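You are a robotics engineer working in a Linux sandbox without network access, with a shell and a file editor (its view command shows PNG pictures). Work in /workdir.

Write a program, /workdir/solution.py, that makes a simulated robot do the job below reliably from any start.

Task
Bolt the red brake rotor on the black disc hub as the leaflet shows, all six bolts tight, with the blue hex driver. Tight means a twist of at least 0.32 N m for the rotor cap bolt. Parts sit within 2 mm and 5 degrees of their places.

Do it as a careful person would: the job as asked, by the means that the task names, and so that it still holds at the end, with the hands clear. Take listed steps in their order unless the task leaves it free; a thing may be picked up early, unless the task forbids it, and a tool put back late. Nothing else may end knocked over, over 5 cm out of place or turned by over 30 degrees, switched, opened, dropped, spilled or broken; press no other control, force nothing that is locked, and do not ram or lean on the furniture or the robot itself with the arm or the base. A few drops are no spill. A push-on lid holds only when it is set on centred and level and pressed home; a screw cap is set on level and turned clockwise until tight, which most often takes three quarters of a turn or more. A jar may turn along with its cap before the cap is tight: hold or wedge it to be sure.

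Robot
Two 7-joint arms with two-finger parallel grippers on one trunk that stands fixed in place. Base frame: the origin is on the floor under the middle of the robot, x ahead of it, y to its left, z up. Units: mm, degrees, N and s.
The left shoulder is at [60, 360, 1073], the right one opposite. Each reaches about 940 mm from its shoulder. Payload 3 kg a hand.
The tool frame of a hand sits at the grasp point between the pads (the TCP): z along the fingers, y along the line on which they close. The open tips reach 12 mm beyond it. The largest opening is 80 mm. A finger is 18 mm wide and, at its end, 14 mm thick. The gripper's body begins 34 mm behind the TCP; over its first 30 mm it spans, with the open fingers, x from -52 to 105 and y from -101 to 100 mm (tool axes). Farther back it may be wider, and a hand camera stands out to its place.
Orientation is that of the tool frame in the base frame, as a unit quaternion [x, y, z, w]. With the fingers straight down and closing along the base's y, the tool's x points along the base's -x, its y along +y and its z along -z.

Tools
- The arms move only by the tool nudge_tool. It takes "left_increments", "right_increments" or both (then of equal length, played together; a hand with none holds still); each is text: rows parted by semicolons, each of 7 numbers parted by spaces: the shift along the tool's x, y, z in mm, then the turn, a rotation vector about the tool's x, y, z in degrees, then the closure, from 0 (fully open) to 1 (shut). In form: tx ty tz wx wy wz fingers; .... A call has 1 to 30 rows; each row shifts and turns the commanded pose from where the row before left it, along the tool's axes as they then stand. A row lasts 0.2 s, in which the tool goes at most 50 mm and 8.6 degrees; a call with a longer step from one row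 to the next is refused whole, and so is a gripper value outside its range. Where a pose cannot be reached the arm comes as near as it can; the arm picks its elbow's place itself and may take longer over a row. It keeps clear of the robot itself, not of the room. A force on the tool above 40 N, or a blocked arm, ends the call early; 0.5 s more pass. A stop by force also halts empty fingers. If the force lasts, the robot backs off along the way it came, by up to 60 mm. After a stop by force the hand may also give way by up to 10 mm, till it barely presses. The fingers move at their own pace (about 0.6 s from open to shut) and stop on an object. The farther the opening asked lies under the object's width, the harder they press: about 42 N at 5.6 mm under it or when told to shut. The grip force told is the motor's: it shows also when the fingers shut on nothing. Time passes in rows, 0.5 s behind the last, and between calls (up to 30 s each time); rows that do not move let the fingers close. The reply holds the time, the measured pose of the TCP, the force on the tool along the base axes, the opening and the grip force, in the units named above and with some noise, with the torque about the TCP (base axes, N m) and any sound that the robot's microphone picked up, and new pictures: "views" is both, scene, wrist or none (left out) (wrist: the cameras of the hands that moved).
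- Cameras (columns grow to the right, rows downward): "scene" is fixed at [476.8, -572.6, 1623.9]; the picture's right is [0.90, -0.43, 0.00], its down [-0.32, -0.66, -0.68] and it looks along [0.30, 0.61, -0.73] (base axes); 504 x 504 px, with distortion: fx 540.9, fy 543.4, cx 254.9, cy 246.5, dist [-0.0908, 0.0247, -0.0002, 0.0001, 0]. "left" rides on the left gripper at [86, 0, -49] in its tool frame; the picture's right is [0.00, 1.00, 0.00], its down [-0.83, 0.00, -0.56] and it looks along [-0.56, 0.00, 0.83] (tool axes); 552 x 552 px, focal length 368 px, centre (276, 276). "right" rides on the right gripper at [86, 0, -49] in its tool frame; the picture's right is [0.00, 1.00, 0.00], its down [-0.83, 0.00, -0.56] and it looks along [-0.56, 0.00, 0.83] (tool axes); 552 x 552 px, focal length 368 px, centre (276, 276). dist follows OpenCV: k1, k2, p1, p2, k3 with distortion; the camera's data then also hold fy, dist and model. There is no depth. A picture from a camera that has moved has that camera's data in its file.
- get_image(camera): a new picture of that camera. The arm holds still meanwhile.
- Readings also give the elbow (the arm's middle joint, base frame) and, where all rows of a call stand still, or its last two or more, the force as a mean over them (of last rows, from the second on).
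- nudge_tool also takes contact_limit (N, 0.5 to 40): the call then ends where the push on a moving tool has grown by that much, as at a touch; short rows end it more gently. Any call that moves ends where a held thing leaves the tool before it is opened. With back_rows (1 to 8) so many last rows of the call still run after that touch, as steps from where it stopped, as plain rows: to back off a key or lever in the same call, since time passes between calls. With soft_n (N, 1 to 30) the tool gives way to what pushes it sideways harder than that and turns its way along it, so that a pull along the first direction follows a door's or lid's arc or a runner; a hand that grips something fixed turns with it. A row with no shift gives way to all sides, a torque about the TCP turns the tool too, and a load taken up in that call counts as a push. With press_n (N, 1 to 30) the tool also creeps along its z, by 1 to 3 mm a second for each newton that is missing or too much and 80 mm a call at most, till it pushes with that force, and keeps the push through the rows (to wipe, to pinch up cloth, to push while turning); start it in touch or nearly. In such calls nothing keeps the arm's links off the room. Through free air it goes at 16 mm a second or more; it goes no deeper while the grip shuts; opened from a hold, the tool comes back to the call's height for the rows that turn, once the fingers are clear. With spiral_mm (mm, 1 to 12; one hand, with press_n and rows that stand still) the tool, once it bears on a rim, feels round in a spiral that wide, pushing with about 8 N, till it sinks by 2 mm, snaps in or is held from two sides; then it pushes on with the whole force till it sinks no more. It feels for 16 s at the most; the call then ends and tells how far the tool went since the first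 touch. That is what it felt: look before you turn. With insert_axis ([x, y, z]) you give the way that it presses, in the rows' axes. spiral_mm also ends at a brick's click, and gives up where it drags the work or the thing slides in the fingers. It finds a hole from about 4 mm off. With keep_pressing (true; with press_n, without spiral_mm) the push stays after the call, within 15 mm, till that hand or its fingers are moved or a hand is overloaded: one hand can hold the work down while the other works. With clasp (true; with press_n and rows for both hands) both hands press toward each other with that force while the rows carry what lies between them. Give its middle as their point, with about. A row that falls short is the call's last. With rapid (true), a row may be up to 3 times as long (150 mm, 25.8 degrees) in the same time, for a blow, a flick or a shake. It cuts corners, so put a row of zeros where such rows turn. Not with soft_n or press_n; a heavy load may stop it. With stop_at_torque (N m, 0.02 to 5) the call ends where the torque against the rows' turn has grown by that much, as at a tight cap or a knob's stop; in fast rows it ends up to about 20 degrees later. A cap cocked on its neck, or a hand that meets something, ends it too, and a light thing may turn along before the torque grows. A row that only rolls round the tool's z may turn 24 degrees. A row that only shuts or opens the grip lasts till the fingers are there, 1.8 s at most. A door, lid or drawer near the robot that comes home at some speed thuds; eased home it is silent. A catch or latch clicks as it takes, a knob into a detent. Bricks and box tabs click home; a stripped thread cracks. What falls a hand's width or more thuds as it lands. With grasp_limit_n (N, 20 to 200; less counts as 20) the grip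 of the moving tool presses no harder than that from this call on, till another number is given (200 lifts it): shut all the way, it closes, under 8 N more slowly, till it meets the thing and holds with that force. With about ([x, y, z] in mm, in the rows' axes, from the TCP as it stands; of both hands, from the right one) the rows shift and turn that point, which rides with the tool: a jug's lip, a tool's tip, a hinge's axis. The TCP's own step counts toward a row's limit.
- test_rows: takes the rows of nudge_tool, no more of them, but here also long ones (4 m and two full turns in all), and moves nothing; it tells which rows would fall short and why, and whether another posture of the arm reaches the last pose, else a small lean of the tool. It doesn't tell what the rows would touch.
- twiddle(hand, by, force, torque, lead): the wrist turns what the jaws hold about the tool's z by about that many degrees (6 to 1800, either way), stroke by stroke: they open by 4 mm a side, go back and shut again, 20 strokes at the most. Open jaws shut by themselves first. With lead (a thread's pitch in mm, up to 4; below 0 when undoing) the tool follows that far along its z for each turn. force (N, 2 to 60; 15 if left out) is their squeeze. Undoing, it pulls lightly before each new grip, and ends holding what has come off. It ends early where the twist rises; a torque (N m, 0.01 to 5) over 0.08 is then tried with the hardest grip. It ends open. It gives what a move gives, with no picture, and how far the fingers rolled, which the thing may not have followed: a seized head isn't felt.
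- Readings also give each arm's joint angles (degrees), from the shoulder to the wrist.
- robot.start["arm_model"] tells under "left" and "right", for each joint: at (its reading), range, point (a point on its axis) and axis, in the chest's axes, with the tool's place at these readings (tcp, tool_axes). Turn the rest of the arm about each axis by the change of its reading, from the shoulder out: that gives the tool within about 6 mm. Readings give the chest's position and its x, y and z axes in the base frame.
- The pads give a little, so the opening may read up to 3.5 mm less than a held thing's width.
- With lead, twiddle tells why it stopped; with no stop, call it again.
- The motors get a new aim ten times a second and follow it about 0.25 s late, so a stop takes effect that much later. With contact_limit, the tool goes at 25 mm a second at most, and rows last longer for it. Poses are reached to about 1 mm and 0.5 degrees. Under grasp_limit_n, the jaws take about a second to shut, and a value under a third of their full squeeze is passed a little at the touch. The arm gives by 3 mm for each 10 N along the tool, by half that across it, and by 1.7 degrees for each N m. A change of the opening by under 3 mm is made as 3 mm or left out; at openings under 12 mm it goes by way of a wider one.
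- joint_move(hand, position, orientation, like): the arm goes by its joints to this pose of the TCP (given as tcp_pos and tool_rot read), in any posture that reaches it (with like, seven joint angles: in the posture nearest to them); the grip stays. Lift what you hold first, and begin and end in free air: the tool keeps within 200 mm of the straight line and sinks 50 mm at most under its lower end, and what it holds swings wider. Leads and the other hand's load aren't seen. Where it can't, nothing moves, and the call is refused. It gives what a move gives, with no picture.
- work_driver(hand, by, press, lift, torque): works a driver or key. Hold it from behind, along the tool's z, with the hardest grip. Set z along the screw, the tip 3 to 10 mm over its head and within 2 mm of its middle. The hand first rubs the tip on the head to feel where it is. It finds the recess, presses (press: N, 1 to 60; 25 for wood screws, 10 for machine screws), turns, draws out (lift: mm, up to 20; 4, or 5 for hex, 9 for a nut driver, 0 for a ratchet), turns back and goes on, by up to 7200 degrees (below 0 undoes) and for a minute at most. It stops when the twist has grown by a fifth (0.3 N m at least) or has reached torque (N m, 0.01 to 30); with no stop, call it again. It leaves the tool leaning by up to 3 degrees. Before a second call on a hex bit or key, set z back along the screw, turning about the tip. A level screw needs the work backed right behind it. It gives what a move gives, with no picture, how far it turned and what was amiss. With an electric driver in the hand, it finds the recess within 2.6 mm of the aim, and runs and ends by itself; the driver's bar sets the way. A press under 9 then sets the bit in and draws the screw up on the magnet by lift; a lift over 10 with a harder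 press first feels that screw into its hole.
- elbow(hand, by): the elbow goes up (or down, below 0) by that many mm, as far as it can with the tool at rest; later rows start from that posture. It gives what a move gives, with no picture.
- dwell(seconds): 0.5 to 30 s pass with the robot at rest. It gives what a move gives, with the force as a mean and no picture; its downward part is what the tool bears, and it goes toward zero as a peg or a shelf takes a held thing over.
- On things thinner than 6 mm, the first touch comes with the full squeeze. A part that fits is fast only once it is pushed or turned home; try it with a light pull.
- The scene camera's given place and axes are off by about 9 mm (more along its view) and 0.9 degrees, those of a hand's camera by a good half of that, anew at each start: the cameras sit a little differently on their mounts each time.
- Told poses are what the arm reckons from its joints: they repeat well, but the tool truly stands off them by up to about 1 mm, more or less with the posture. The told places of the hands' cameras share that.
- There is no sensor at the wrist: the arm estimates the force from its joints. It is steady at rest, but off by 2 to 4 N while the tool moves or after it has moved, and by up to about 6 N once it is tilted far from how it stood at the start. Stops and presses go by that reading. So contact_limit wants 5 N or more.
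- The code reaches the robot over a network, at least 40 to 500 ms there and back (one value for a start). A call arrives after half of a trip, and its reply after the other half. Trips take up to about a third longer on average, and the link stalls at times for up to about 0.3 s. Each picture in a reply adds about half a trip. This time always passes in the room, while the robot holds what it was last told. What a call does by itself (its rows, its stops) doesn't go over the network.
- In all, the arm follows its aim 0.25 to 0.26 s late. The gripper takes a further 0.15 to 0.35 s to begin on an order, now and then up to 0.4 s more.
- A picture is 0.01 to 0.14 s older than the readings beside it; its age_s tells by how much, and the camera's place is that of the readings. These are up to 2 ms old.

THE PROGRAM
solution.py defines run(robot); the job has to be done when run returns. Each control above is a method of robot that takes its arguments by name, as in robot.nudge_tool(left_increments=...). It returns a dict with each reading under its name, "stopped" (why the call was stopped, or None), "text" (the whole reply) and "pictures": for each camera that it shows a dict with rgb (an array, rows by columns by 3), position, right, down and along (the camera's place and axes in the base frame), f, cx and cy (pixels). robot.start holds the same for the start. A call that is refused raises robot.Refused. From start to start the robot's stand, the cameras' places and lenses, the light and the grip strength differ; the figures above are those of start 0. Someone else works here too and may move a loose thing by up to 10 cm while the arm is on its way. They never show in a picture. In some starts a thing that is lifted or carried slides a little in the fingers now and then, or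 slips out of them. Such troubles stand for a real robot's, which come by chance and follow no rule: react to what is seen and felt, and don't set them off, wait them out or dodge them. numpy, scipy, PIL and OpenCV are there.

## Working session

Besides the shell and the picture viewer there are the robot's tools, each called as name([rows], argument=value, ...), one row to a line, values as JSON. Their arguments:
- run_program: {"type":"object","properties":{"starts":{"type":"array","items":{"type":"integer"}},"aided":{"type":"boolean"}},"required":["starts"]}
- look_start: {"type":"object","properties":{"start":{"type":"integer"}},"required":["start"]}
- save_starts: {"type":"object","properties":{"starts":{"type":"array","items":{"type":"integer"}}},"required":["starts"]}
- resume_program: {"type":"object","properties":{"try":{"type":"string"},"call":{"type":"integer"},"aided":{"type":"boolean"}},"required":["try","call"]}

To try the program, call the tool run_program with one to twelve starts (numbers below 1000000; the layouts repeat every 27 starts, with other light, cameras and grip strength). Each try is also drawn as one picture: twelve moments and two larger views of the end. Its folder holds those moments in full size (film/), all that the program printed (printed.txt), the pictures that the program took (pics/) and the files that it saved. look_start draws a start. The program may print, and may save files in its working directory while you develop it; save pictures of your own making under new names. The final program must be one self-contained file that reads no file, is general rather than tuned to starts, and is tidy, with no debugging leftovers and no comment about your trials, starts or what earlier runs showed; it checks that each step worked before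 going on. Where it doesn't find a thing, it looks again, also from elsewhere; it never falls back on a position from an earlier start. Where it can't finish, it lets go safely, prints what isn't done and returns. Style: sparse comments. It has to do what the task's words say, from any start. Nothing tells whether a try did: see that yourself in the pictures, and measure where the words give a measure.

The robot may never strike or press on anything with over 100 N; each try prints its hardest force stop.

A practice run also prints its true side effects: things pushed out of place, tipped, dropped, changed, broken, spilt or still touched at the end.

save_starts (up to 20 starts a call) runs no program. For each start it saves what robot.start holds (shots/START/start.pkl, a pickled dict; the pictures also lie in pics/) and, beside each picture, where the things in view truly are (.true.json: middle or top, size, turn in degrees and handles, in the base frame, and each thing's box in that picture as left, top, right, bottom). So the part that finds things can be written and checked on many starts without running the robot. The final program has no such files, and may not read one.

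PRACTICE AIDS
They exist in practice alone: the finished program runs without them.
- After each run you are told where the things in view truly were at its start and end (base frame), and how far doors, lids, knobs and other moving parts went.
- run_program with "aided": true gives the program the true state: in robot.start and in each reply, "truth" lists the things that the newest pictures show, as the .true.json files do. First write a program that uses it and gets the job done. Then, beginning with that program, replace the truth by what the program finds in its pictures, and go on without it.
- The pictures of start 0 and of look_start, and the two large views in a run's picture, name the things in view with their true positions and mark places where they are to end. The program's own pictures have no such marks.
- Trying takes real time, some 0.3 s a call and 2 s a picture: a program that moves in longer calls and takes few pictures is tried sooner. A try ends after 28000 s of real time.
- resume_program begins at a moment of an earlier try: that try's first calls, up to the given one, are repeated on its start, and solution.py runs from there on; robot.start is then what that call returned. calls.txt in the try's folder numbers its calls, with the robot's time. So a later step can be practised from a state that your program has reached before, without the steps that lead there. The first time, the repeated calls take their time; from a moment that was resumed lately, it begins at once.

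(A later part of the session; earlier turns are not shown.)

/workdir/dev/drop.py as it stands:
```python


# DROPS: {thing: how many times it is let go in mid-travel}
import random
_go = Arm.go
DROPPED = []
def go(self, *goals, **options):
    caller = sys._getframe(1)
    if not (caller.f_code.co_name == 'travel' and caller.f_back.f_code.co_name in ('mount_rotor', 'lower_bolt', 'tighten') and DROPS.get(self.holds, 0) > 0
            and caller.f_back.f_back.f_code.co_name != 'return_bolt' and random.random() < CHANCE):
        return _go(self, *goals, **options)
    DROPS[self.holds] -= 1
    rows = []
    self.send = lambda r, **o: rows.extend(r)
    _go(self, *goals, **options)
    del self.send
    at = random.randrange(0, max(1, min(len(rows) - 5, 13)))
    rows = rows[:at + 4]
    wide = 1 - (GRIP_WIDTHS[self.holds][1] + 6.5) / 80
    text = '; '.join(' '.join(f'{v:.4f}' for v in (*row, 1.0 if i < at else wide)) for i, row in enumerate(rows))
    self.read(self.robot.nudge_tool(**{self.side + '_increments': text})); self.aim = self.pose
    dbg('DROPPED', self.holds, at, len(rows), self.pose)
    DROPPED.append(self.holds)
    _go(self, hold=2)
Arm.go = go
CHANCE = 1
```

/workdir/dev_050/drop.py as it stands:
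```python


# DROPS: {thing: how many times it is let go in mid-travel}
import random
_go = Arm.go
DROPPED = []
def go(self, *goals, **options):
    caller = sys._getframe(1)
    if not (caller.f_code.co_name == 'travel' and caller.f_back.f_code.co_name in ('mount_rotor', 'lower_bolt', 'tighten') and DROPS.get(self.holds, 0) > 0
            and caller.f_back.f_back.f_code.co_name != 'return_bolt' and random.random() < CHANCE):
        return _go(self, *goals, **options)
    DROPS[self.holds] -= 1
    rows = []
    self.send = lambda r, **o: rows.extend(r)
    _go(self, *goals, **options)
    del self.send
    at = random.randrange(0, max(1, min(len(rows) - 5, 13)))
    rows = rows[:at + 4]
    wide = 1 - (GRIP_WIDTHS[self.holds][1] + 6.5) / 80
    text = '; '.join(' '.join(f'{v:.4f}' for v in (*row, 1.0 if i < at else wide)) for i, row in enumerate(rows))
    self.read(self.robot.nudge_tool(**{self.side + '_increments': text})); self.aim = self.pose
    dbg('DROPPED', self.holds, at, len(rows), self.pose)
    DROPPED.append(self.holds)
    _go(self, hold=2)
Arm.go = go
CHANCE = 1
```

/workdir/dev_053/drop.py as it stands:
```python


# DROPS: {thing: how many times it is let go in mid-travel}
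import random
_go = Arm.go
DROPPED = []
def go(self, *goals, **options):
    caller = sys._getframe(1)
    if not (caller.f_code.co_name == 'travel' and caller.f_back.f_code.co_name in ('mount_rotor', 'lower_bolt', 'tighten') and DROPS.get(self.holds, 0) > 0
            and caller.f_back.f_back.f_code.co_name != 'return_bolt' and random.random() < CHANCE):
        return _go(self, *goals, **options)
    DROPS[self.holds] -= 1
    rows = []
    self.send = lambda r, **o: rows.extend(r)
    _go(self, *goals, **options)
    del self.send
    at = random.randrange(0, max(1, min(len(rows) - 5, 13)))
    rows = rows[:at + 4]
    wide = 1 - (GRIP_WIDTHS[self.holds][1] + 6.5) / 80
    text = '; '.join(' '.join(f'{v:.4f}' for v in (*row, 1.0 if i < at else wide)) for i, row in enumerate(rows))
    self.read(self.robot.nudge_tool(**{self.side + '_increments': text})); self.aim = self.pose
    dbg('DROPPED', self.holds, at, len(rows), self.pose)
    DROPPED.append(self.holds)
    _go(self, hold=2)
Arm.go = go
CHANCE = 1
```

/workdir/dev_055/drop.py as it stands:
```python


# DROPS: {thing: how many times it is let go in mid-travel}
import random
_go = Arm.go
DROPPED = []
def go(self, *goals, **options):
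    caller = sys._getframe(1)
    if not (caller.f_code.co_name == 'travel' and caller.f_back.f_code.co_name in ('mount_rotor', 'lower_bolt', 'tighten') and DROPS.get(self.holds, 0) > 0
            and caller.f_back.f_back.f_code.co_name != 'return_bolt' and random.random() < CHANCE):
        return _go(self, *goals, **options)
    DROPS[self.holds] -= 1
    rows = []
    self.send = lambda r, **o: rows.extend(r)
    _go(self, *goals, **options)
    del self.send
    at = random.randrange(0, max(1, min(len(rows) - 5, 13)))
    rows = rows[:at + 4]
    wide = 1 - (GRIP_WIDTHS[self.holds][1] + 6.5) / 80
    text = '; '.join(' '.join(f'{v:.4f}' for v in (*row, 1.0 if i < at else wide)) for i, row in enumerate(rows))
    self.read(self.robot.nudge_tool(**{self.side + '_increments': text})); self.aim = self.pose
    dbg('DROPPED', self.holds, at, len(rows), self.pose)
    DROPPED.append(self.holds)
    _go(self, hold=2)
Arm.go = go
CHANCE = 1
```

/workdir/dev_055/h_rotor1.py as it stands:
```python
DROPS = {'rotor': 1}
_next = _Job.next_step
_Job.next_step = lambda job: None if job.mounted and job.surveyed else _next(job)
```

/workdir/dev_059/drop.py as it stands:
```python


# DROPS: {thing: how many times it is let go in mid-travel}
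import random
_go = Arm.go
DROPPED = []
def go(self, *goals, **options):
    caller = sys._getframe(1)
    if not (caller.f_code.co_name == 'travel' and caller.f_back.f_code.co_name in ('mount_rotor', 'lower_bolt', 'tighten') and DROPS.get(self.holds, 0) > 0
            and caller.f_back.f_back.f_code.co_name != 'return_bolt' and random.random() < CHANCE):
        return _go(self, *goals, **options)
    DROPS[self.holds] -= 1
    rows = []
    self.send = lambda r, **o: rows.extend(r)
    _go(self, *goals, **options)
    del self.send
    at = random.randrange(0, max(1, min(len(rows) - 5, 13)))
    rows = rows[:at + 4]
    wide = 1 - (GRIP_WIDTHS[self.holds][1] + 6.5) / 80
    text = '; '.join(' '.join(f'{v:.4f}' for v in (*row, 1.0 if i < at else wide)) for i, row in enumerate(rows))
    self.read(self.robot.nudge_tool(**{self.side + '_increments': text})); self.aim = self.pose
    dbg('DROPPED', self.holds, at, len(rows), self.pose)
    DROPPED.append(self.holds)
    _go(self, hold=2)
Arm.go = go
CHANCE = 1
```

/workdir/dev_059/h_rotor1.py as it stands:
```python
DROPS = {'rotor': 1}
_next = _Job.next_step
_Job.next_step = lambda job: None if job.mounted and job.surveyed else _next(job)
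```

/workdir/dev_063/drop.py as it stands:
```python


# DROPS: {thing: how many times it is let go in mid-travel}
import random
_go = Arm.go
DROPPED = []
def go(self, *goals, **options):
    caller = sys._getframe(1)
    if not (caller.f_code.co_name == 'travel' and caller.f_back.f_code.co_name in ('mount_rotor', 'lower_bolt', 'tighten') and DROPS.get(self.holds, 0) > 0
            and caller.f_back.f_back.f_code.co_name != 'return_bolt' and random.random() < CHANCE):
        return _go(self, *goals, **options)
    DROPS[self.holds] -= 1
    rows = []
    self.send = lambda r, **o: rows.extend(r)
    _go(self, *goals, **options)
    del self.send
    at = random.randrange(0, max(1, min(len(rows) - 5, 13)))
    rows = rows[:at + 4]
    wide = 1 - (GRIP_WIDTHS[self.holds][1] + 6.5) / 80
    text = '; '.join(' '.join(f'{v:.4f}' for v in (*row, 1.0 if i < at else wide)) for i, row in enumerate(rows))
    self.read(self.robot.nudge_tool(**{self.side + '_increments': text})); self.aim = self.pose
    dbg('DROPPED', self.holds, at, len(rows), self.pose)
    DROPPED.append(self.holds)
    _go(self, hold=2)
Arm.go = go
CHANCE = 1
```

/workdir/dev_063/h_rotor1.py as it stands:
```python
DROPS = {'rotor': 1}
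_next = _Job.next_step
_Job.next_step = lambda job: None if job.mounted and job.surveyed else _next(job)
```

```bash
cd /workdir && ./build.sh dev/drop.py dev/h_rotor1.py
```

```text
1850 solution.py
```

run_program(starts=[160,161,162,163,164,165,166,167,168,169,170,171], aided=true)

```text
start 160: the program ran to its end; ended at 188 s after 98 calls; force stops 0; side effects: none; picture: runs/064_start160/film.png
truly, at the start (base frame, mm): red brake rotor middle [810.0, 140.0, 838.0], turned -70.0 degrees; rotor cap bolt middle [740.0, -130.0, 825.0], turned -90.0 degrees; rotor cap bolt middle [740.0, -158.0, 825.0], turned -90.0 degrees; rotor cap bolt middle [740.0, -186.0, 825.0], turned -90.0 degrees; rotor cap bolt middle [740.0, -214.0, 825.0], turned -90.0 degrees; rotor cap bolt middle [740.0, -242.0, 825.0], turned -90.0 degrees; rotor cap bolt middle [740.0, -270.0, 825.0], turned -90.0 degrees; blue hex driver middle [850.0, -220.0, 871.0], turned -90.0 degrees; rotor job board middle [790.0, -30.0, 824.0], turned -90.0 degrees
truly, at the end (base frame, mm): red brake rotor middle [704.0, 0.0, 931.0], turned -92.0 degrees; rotor cap bolt middle [740.0, -130.0, 825.0], turned -90.0 degrees; rotor cap bolt middle [740.0, -158.0, 825.0], turned -90.0 degrees; rotor cap bolt middle [740.0, -186.0, 825.0], turned -90.0 degrees; rotor cap bolt middle [740.0, -214.0, 825.0], turned -90.0 degrees; rotor cap bolt middle [740.0, -242.0, 825.0], turned -90.0 degrees; rotor cap bolt middle [740.0, -270.0, 825.0], turned -90.0 degrees
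Not done: 0 of the 6 bolts are in and 0 are tight.

start 161: the program ran to its end; ended at 174 s after 98 calls; force stops 0; side effects: none; picture: runs/064_start161/film.png
truly, at the start (base frame, mm): red brake rotor middle [760.0, 190.0, 838.0], turned -70.0 degrees; rotor cap bolt middle [690.0, -80.0, 825.0], turned -90.0 degrees; rotor cap bolt middle [690.0, -108.0, 825.0], turned -90.0 degrees; rotor cap bolt middle [690.0, -136.0, 825.0], turned -90.0 degrees; rotor cap bolt middle [690.0, -164.0, 825.0], turned -90.0 degrees; rotor cap bolt middle [690.0, -192.0, 825.0], turned -90.0 degrees; rotor cap bolt middle [690.0, -220.0, 825.0], turned -90.0 degrees; blue hex driver middle [800.0, -170.0, 871.0], turned -90.0 degrees; black disc hub middle [785.0, 20.0, 877.0], turned -90.0 degrees; rotor job board middle [740.0, 20.0, 824.0], turned -90.0 degrees; green star driver middle [730.0, 479.0, 806.0], turned -90.0 degrees
truly, at the end (base frame, mm): red brake rotor middle [652.0, 45.0, 931.0], turned -89.0 degrees; rotor cap bolt middle [690.0, -80.0, 825.0], turned -90.0 degrees; rotor cap bolt middle [690.0, -108.0, 825.0], turned -90.0 degrees; rotor cap bolt middle [690.0, -136.0, 825.0], turned -90.0 degrees; rotor cap bolt middle [690.0, -164.0, 825.0], turned -90.0 degrees; rotor cap bolt middle [690.0, -192.0, 825.0], turned -90.0 degrees; rotor cap bolt middle [690.0, -220.0, 825.0], turned -90.0 degrees
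Not done: 0 of the 6 bolts are in and 0 are tight.

start 162: the program ran to its end; ended at 237 s after 99 calls; force stops 0; side effects: none; picture: runs/064_start162/film.png
truly, at the start (base frame, mm): red brake rotor middle [760.0, 240.0, 838.0], turned -70.0 degrees; rotor cap bolt middle [690.0, -30.0, 825.0], turned -90.0 degrees; rotor cap bolt middle [690.0, -58.0, 825.0], turned -90.0 degrees; rotor cap bolt middle [690.0, -86.0, 825.0], turned -90.0 degrees; rotor cap bolt middle [690.0, -114.0, 825.0], turned -90.0 degrees; rotor cap bolt middle [690.0, -142.0, 825.0], turned -90.0 degrees; rotor cap bolt middle [690.0, -170.0, 825.0], turned -90.0 degrees; blue hex driver middle [800.0, -120.0, 871.0], turned -90.0 degrees; rotor job board middle [740.0, 70.0, 824.0], turned -90.0 degrees; black disc hub middle [785.0, 70.0, 877.0], turned -90.0 degrees; green star driver middle [730.0, 529.0, 806.0], turned -90.0 degrees
truly, at the end (base frame, mm): red brake rotor middle [653.0, 96.0, 931.0], turned -89.0 degrees; rotor cap bolt middle [690.0, -30.0, 825.0], turned -90.0 degrees; rotor cap bolt middle [690.0, -58.0, 825.0], turned -90.0 degrees; rotor cap bolt middle [690.0, -86.0, 825.0], turned -90.0 degrees; rotor cap bolt middle [690.0, -114.0, 825.0], turned -90.0 degrees; rotor cap bolt middle [690.0, -142.0, 825.0], turned -90.0 degrees; rotor cap bolt middle [690.0, -170.0, 825.0], turned -90.0 degrees
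Not done: 0 of the 6 bolts are in and 0 are tight.

start 163: the program ran to its end; ended at 143 s after 82 calls; force stops 0; side effects: none; picture: runs/064_start163/film.png
truly, at the start (base frame, mm): red brake rotor middle [660.0, 190.0, 838.0], turned -70.0 degrees; rotor cap bolt middle [590.0, -108.0, 825.0], turned -90.0 degrees; rotor cap bolt middle [590.0, -136.0, 825.0], turned -90.0 degrees; rotor cap bolt middle [590.0, -164.0, 825.0], turned -90.0 degrees; rotor cap bolt middle [590.0, -192.0, 825.0], turned -90.0 degrees; rotor cap bolt middle [590.0, -220.0, 825.0], turned -90.0 degrees; blue hex driver middle [700.0, -170.0, 871.0], turned -90.0 degrees; black disc hub middle [685.0, 20.0, 877.0], turned -90.0 degrees; rotor job board middle [640.0, 20.0, 824.0], turned -90.0 degrees; rotor leaflet middle [860.0, -230.0, 933.0], turned -90.0 degrees; green star driver middle [630.0, 479.0, 806.0], turned -90.0 degrees
truly, at the end (base frame, mm): red brake rotor middle [685.0, 20.0, 931.0], turned -90.0 degrees; rotor cap bolt middle [590.0, -80.0, 825.0], turned -90.0 degrees; rotor cap bolt middle [590.0, -108.0, 825.0], turned -90.0 degrees; rotor cap bolt middle [590.0, -136.0, 825.0], turned -90.0 degrees; rotor cap bolt middle [590.0, -164.0, 825.0], turned -90.0 degrees; rotor cap bolt middle [590.0, -192.0, 825.0], turned -90.0 degrees; rotor cap bolt middle [590.0, -220.0, 825.0], turned -90.0 degrees; blue hex driver middle [700.0, -170.0, 871.0], turned -90.0 degrees
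truly, parts that move: mountain bike axle turns from 0 (shut) to 360 (open) degrees: -0 at the start, -0 to -0 on the way, -0 at the end
Not done: 0 of the 6 bolts are in and 0 are tight.

start 164: the program ran to its end; ended at 358 s after 216 calls; force stops 0; side effects: none; picture: runs/064_start164/film.png
truly, at the start (base frame, mm): red brake rotor middle [710.0, 190.0, 838.0], turned -70.0 degrees; rotor cap bolt middle [640.0, -80.0, 825.0], turned -90.0 degrees; rotor cap bolt middle [640.0, -108.0, 825.0], turned -90.0 degrees; rotor cap bolt middle [640.0, -136.0, 825.0], turned -90.0 degrees; rotor cap bolt middle [640.0, -164.0, 825.0], turned -90.0 degrees; rotor cap bolt middle [640.0, -192.0, 825.0], turned -90.0 degrees; rotor cap bolt middle [640.0, -220.0, 825.0], turned -90.0 degrees; blue hex driver middle [750.0, -170.0, 871.0], turned -90.0 degrees; black disc hub middle [735.0, 20.0, 877.0], turned -90.0 degrees; rotor job board middle [690.0, 20.0, 824.0], turned -90.0 degrees; green star driver middle [680.0, 479.0, 806.0], turned -90.0 degrees
truly, at the end (base frame, mm): red brake rotor middle [697.0, 35.0, 931.0], turned -90.0 degrees; rotor cap bolt middle [640.0, -80.0, 825.0], turned -90.0 degrees; rotor cap bolt middle [640.0, -108.0, 825.0], turned -90.0 degrees; rotor cap bolt middle [640.0, -136.0, 825.0], turned -90.0 degrees; rotor cap bolt middle [640.0, -164.0, 825.0], turned -90.0 degrees; rotor cap bolt middle [640.0, -192.0, 825.0], turned -90.0 degrees; rotor cap bolt middle [640.0, -220.0, 825.0], turned -90.0 degrees
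truly, parts that move: mountain bike axle turns from 0 (shut) to 360 (open) degrees: -0 at the start, -0 to -0 on the way, -0 at the end
mount_rotor: the rotor has turned off the holes
at call 82 141.2
Not done: 0 of the 6 bolts are in and 0 are tight.

start 165: the program ran to its end; ended at 143 s after 81 calls; force stops 0; side effects: none; picture: runs/064_start165/film.png
truly, at the start (base frame, mm): red brake rotor middle [710.0, 140.0, 838.0], turned -70.0 degrees; rotor cap bolt middle [640.0, -130.0, 825.0], turned -90.0 degrees; rotor cap bolt middle [640.0, -158.0, 825.0], turned -90.0 degrees; rotor cap bolt middle [640.0, -186.0, 825.0], turned -90.0 degrees; rotor cap bolt middle [640.0, -214.0, 825.0], turned -90.0 degrees; rotor cap bolt middle [640.0, -242.0, 825.0], turned -90.0 degrees; rotor cap bolt middle [640.0, -270.0, 825.0], turned -90.0 degrees; blue hex driver middle [750.0, -220.0, 871.0], turned -90.0 degrees; green star driver middle [680.0, 429.0, 806.0], turned -90.0 degrees; black disc hub middle [735.0, -30.0, 877.0], turned -90.0 degrees; rotor job board middle [690.0, -30.0, 824.0], turned -90.0 degrees; rotor leaflet middle [910.0, -280.0, 933.0], turned -90.0 degrees
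truly, at the end (base frame, mm): red brake rotor middle [735.0, -30.0, 931.0], turned -90.0 degrees; rotor cap bolt middle [640.0, -130.0, 825.0], turned -90.0 degrees; rotor cap bolt middle [640.0, -158.0, 825.0], turned -90.0 degrees; rotor cap bolt middle [640.0, -186.0, 825.0], turned -90.0 degrees; rotor cap bolt middle [640.0, -214.0, 825.0], turned -90.0 degrees; rotor cap bolt middle [640.0, -242.0, 825.0], turned -90.0 degrees; rotor cap bolt middle [640.0, -270.0, 825.0], turned -90.0 degrees; green star driver middle [680.0, 429.0, 806.0], turned -90.0 degrees
Not done: 0 of the 6 bolts are in and 0 are tight.

start 166: the program ran to its end; ended at 173 s after 98 calls; force stops 0; side effects: none; picture: runs/064_start166/film.png
truly, at the start (base frame, mm): red brake rotor middle [810.0, 140.0, 838.0], turned -70.0 degrees; rotor cap bolt middle [740.0, -130.0, 825.0], turned -90.0 degrees; rotor cap bolt middle [740.0, -158.0, 825.0], turned -90.0 degrees; rotor cap bolt middle [740.0, -186.0, 825.0], turned -90.0 degrees; rotor cap bolt middle [740.0, -214.0, 825.0], turned -90.0 degrees; rotor cap bolt middle [740.0, -242.0, 825.0], turned -90.0 degrees; rotor cap bolt middle [740.0, -270.0, 825.0], turned -90.0 degrees; blue hex driver middle [850.0, -220.0, 871.0], turned -90.0 degrees
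truly, at the end (base frame, mm): red brake rotor middle [705.0, -3.0, 931.0], turned -92.0 degrees; rotor cap bolt middle [740.0, -130.0, 825.0], turned -90.0 degrees; rotor cap bolt middle [740.0, -158.0, 825.0], turned -90.0 degrees; rotor cap bolt middle [740.0, -186.0, 825.0], turned -90.0 degrees; rotor cap bolt middle [740.0, -214.0, 825.0], turned -90.0 degrees; rotor cap bolt middle [740.0, -242.0, 825.0], turned -90.0 degrees; rotor cap bolt middle [740.0, -270.0, 825.0], turned -90.0 degrees
Not done: 0 of the 6 bolts are in and 0 are tight.

start 167: the program ran to its end; ended at 173 s after 95 calls; force stops 0; side effects: none; picture: runs/064_start167/film.png
truly, at the start (base frame, mm): red brake rotor middle [760.0, 190.0, 838.0], turned -70.0 degrees; rotor cap bolt middle [690.0, -80.0, 825.0], turned -90.0 degrees; rotor cap bolt middle [690.0, -108.0, 825.0], turned -90.0 degrees; rotor cap bolt middle [690.0, -136.0, 825.0], turned -90.0 degrees; rotor cap bolt middle [690.0, -164.0, 825.0], turned -90.0 degrees; rotor cap bolt middle [690.0, -192.0, 825.0], turned -90.0 degrees; rotor cap bolt middle [690.0, -220.0, 825.0], turned -90.0 degrees; blue hex driver middle [800.0, -170.0, 871.0], turned -90.0 degrees; rotor leaflet middle [960.0, -230.0, 933.0], turned -90.0 degrees
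truly, at the end (base frame, mm): red brake rotor middle [652.0, 48.0, 931.0], turned -90.0 degrees; rotor cap bolt middle [690.0, -80.0, 825.0], turned -90.0 degrees; rotor cap bolt middle [690.0, -108.0, 825.0], turned -90.0 degrees; rotor cap bolt middle [690.0, -136.0, 825.0], turned -90.0 degrees; rotor cap bolt middle [690.0, -164.0, 825.0], turned -90.0 degrees; rotor cap bolt middle [690.0, -192.0, 825.0], turned -90.0 degrees; rotor cap bolt middle [690.0, -220.0, 825.0], turned -90.0 degrees
truly, parts that move: mountain bike axle turns from 0 (shut) to 360 (open) degrees: -0 at the start, -0 to -0 on the way, -0 at the end
Not done: 0 of the 6 bolts are in and 0 are tight.

start 168: the program ran to its end; ended at 205 s after 98 calls; force stops 0; side effects: none; picture: runs/064_start168/film.png
truly, at the start (base frame, mm): red brake rotor middle [760.0, 240.0, 838.0], turned -70.0 degrees; rotor cap bolt middle [690.0, -30.0, 825.0], turned -90.0 degrees; rotor cap bolt middle [690.0, -58.0, 825.0], turned -90.0 degrees; rotor cap bolt middle [690.0, -86.0, 825.0], turned -90.0 degrees; rotor cap bolt middle [690.0, -114.0, 825.0], turned -90.0 degrees; rotor cap bolt middle [690.0, -142.0, 825.0], turned -90.0 degrees; rotor cap bolt middle [690.0, -170.0, 825.0], turned -90.0 degrees; blue hex driver middle [800.0, -120.0, 871.0], turned -90.0 degrees; black disc hub middle [785.0, 70.0, 877.0], turned -90.0 degrees; rotor job board middle [740.0, 70.0, 824.0], turned -90.0 degrees; green star driver middle [730.0, 529.0, 806.0], turned -90.0 degrees
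truly, at the end (base frame, mm): red brake rotor middle [652.0, 96.0, 931.0], turned -90.0 degrees; rotor cap bolt middle [690.0, -30.0, 825.0], turned -90.0 degrees; rotor cap bolt middle [690.0, -58.0, 825.0], turned -90.0 degrees; rotor cap bolt middle [690.0, -86.0, 825.0], turned -90.0 degrees; rotor cap bolt middle [690.0, -114.0, 825.0], turned -90.0 degrees; rotor cap bolt middle [690.0, -142.0, 825.0], turned -90.0 degrees; rotor cap bolt middle [690.0, -170.0, 825.0], turned -90.0 degrees
Not done: 0 of the 6 bolts are in and 0 are tight.

start 169: the program ran to its end; ended at 141 s after 82 calls; force stops 0; side effects: none; picture: runs/064_start169/film.png
truly, at the start (base frame, mm): red brake rotor middle [660.0, 190.0, 838.0], turned -70.0 degrees; rotor cap bolt middle [590.0, -80.0, 825.0], turned -90.0 degrees; rotor cap bolt middle [590.0, -108.0, 825.0], turned -90.0 degrees; rotor cap bolt middle [590.0, -136.0, 825.0], turned -90.0 degrees; rotor cap bolt middle [590.0, -164.0, 825.0], turned -90.0 degrees; rotor cap bolt middle [590.0, -192.0, 825.0], turned -90.0 degrees; rotor cap bolt middle [590.0, -220.0, 825.0], turned -90.0 degrees; blue hex driver middle [700.0, -170.0, 871.0], turned -90.0 degrees; black disc hub middle [685.0, 20.0, 877.0], turned -90.0 degrees; rotor leaflet middle [860.0, -230.0, 933.0], turned -90.0 degrees; rotor job board middle [640.0, 20.0, 824.0], turned -90.0 degrees; green star driver middle [630.0, 479.0, 806.0], turned -90.0 degrees
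truly, at the end (base frame, mm): red brake rotor middle [685.0, 20.0, 931.0], turned -90.0 degrees; rotor cap bolt middle [590.0, -80.0, 825.0], turned -90.0 degrees; rotor cap bolt middle [590.0, -108.0, 825.0], turned -90.0 degrees; rotor cap bolt middle [590.0, -136.0, 825.0], turned -90.0 degrees; rotor cap bolt middle [590.0, -164.0, 825.0], turned -90.0 degrees; rotor cap bolt middle [590.0, -192.0, 825.0], turned -90.0 degrees; rotor cap bolt middle [590.0, -220.0, 825.0], turned -90.0 degrees; blue hex driver middle [700.0, -170.0, 871.0], turned -90.0 degrees
Not done: 0 of the 6 bolts are in and 0 are tight.

start 170: the program ran to its end; ended at 223 s after 99 calls; force stops 0; side effects: none; picture: runs/064_start170/film.png
truly, at the start (base frame, mm): red brake rotor middle [710.0, 190.0, 838.0], turned -70.0 degrees; rotor cap bolt middle [640.0, -80.0, 825.0], turned -90.0 degrees; rotor cap bolt middle [640.0, -108.0, 825.0], turned -90.0 degrees; rotor cap bolt middle [640.0, -136.0, 825.0], turned -90.0 degrees; rotor cap bolt middle [640.0, -164.0, 825.0], turned -90.0 degrees; rotor cap bolt middle [640.0, -192.0, 825.0], turned -90.0 degrees; rotor cap bolt middle [640.0, -220.0, 825.0], turned -90.0 degrees; blue hex driver middle [750.0, -170.0, 871.0], turned -90.0 degrees; black disc hub middle [735.0, 20.0, 877.0], turned -90.0 degrees; green star driver middle [680.0, 479.0, 806.0], turned -90.0 degrees; rotor job board middle [690.0, 20.0, 824.0], turned -90.0 degrees
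truly, at the end (base frame, mm): red brake rotor middle [698.0, 36.0, 931.0], turned -89.0 degrees; rotor cap bolt middle [640.0, -80.0, 825.0], turned -90.0 degrees; rotor cap bolt middle [640.0, -108.0, 825.0], turned -90.0 degrees; rotor cap bolt middle [640.0, -136.0, 825.0], turned -90.0 degrees; rotor cap bolt middle [640.0, -164.0, 825.0], turned -90.0 degrees; rotor cap bolt middle [640.0, -192.0, 825.0], turned -90.0 degrees; rotor cap bolt middle [640.0, -220.0, 825.0], turned -90.0 degrees
truly, parts that move: mountain bike axle turns from 0 (shut) to 360 (open) degrees: -0 at the start, -0 to -0 on the way, -0 at the end
Not done: 0 of the 6 bolts are in and 0 are tight.

start 171: the program ran to its end; ended at 144 s after 81 calls; force stops 0; side effects: none; picture: runs/064_start171/film.png
truly, at the start (base frame, mm): red brake rotor middle [710.0, 140.0, 838.0], turned -70.0 degrees; rotor cap bolt middle [640.0, -130.0, 825.0], turned -90.0 degrees; rotor cap bolt middle [640.0, -158.0, 825.0], turned -90.0 degrees; rotor cap bolt middle [640.0, -186.0, 825.0], turned -90.0 degrees; rotor cap bolt middle [640.0, -214.0, 825.0], turned -90.0 degrees; rotor cap bolt middle [640.0, -242.0, 825.0], turned -90.0 degrees; rotor cap bolt middle [640.0, -270.0, 825.0], turned -90.0 degrees; blue hex driver middle [750.0, -220.0, 871.0], turned -90.0 degrees; green star driver middle [680.0, 429.0, 806.0], turned -90.0 degrees; black disc hub middle [735.0, -30.0, 877.0], turned -90.0 degrees; rotor job board middle [690.0, -30.0, 824.0], turned -90.0 degrees; rotor leaflet middle [910.0, -280.0, 933.0], turned -90.0 degrees
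truly, at the end (base frame, mm): red brake rotor middle [735.0, -30.0, 931.0], turned -90.0 degrees; rotor cap bolt middle [640.0, -130.0, 825.0], turned -90.0 degrees; rotor cap bolt middle [640.0, -158.0, 825.0], turned -90.0 degrees; rotor cap bolt middle [640.0, -186.0, 825.0], turned -90.0 degrees; rotor cap bolt middle [640.0, -214.0, 825.0], turned -90.0 degrees; rotor cap bolt middle [640.0, -242.0, 825.0], turned -90.0 degrees; rotor cap bolt middle [640.0, -270.0, 825.0], turned -90.0 degrees; green star driver middle [680.0, 429.0, 806.0], turned -90.0 degrees
Not done: 0 of the 6 bolts are in and 0 are tight.
```

```bash
cd /workdir && sed -i "s/'mount_rotor', 'lower_bolt'/'carry_rotor', 'lower_bolt'/" dev/drop.py && grep -vE "^ *[0-9]+ +[0-9.]+ +(r|l) (go|roll)|look " runs/064_start164/trace.txt | cut -c1-170 | awk '$1>=50' | head -90
```

```text
  56   99.7 ===== move_hub
  59  107.0         TRUE black disc hub [698.00 35.00 877.00] -90.00 0 [809.00 945.00]
  61  109.7 hub <697.64 35.15 929.07 y-29.92 t0.00> 0.93 0.58
  63  111.1 grip <-68.09 -20.82 2.00 y107.00 t0.00> -6.07 -6.07
  65  113.7 seen rotor <709.39 190.19 837.57 y-9.95 t0.18> 0.77 moved [ 0.09 -0.17 -0.35] tried 0
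  71  123.0         TRUE red brake rotor [698.00 35.00 964.00] -90.00 3 [957.00 970.00]
  71  123.0 seen rotor <697.65 35.46 962.50 y-30.14 t3.28> 0.67 moved [-0.49 -0.02  1.34] tried 0
  73  125.7         TRUE red brake rotor [698.00 35.00 938.00] -90.00 1 [936.00 940.00]
  73  125.7 seen rotor <697.47 35.07 937.15 y-30.06 t0.16> 0.67 moved [ 0.01  0.05 -0.04] tried 0
  76  131.8 set 1.52 <697.95 35.67 932.60 y-29.82 t0.36>
  80  138.5         TRUE red brake rotor [698.00 35.00 931.00] -93.00 0 [930.00 932.00]
  82  141.2 mounted <697.36 35.05 931.24 y-32.66 t0.14> 0.80 <697.23 35.42 929.07 y-29.92 t0.00> 0.89 <697.64 35.15 929.07 y-29.92 t0.00>
  82  141.2 ##### TROUBLE the rotor has turned off the holes
  82  141.2 ===== trouble
  83  141.2         NOW red brake rotor [698.00 35.00 931.00] -93.00 0 [930.00 932.00]
  83  141.2         NOW black disc hub [698.00 35.00 877.00] -90.00 0 [809.00 945.00]
  83  141.2         NOW blue hex driver [750.00 -170.00 871.00] -90.00 0 [809.00 933.00]
  84  141.2         NOW red brake rotor [698.00 35.00 931.00] -93.00 0 [930.00 932.00]
  84  141.2         NOW black disc hub [698.00 35.00 877.00] -90.00 0 [809.00 945.00]
  84  141.2         NOW blue hex driver [750.00 -170.00 871.00] -90.00 0 [809.00 933.00]
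 100  164.5 hunted <697.65 35.08 929.98 y26.59 t0.33>
 100  164.5 rotor <697.54 35.09 931.05 y27.33 t0.10>
 109  181.3 rack <639.91 -149.49 825.92 y-0.08 t0.00>
 117  193.1 handle <749.66 -169.55 922.41 y-90.05 t0.00> 0.93
 117  193.1 driver <749.66 -169.55 922.41 y-90.05 t0.00>
 117  193.1 ===== survey
 120  198.5 grip <-52.07 48.56 2.00 y47.00 t0.00> -6.88 -6.88
 122  202.8 seen rotor <697.45 35.11 930.73 y27.38 t0.34> 0.73 moved [-0.1   0.02 -0.32] tried 0
 128  212.2         TRUE red brake rotor [709.00 191.00 868.00] -70.00 0 [866.00 869.00]
 128  212.2 seen rotor <708.51 190.66 867.14 y50.45 t0.07> 0.68 moved [-0.45  0.26 -0.09] tried 0
 130  215.0         TRUE red brake rotor [710.00 191.00 845.00] -70.00 0 [844.00 847.00]
 130  215.0 seen rotor <708.91 190.66 844.33 y50.49 t0.05> 0.72 moved [-0.    0.01 -0.02] tried 0
 133  221.8 set -0.35 <709.61 190.10 837.57 y50.04 t0.68>
 135  224.5 ===== put_rotor_back
 150  246.8 hunted <709.26 190.19 836.93 y-12.40 t0.40>
 150  246.8 rotor <708.96 190.34 837.98 y-10.03 t0.07>
 159  263.1 rack <639.91 -149.40 825.92 y-0.11 t0.00>
 167  274.9 handle <749.66 -169.54 922.21 y-90.02 t0.00> 0.96
 167  274.9 driver <749.66 -169.54 922.21 y-90.02 t0.00>
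 173  282.4 hub <697.96 35.52 929.47 y-29.88 t0.00> 0.96 0.60
 173  282.4 hub <697.96 35.52 929.47 y-29.88 t0.00>
 173  282.4 ===== survey
 178  291.7 hub <697.72 35.53 928.99 y-29.70 t0.00> 0.96 0.63
 180  293.3 grip <-68.09 -20.82 2.00 y107.00 t0.00> -5.83 -5.83
 182  295.9 seen rotor <709.24 190.59 837.49 y-9.92 t0.17> 0.75 moved [ 0.28  0.25 -0.49] tried 0
 188  305.2         TRUE red brake rotor [698.00 35.00 958.00] -90.00 2 [953.00 963.00]
 188  305.2 seen rotor <697.34 35.49 956.88 y-30.17 t2.80> 0.64 moved [-0.44 -0.16 -3.28] tried 0
 190  308.0         TRUE red brake rotor [698.00 35.00 937.00] -90.00 0 [935.00 939.00]
 190  308.0 seen rotor <697.65 35.14 936.06 y-29.72 t0.24> 0.68 moved [ 0.01 -0.07 -0.08] tried 0
 193  314.5 set -0.68 <697.56 35.43 930.31 y-29.73 t0.13>
 198  322.1         TRUE red brake rotor [697.00 35.00 931.00] -90.00 0 [930.00 932.00]
 200  324.7 mounted <697.07 35.81 931.28 y-29.72 t0.05> 0.82 <697.60 35.54 928.99 y-29.70 t0.00> 0.89 <697.72 35.53 928.99 y-29.70 t0.00>
 213  347.5 hunted <697.20 35.67 930.82 y27.70 t0.47>
 213  347.5 cal [ 0.2  -3.32 -8.12 -0.46 -0.2   0.42] [0.92 0.86 0.72 0.72]
 213  347.5 rotor <697.21 35.60 931.76 y30.25 t0.00>
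 213  347.5 ===== mount_rotor
```

```bash
cd /workdir && ./build.sh dev/drop.py dev/h_rotor1.py
```

```text
1850 solution.py
```

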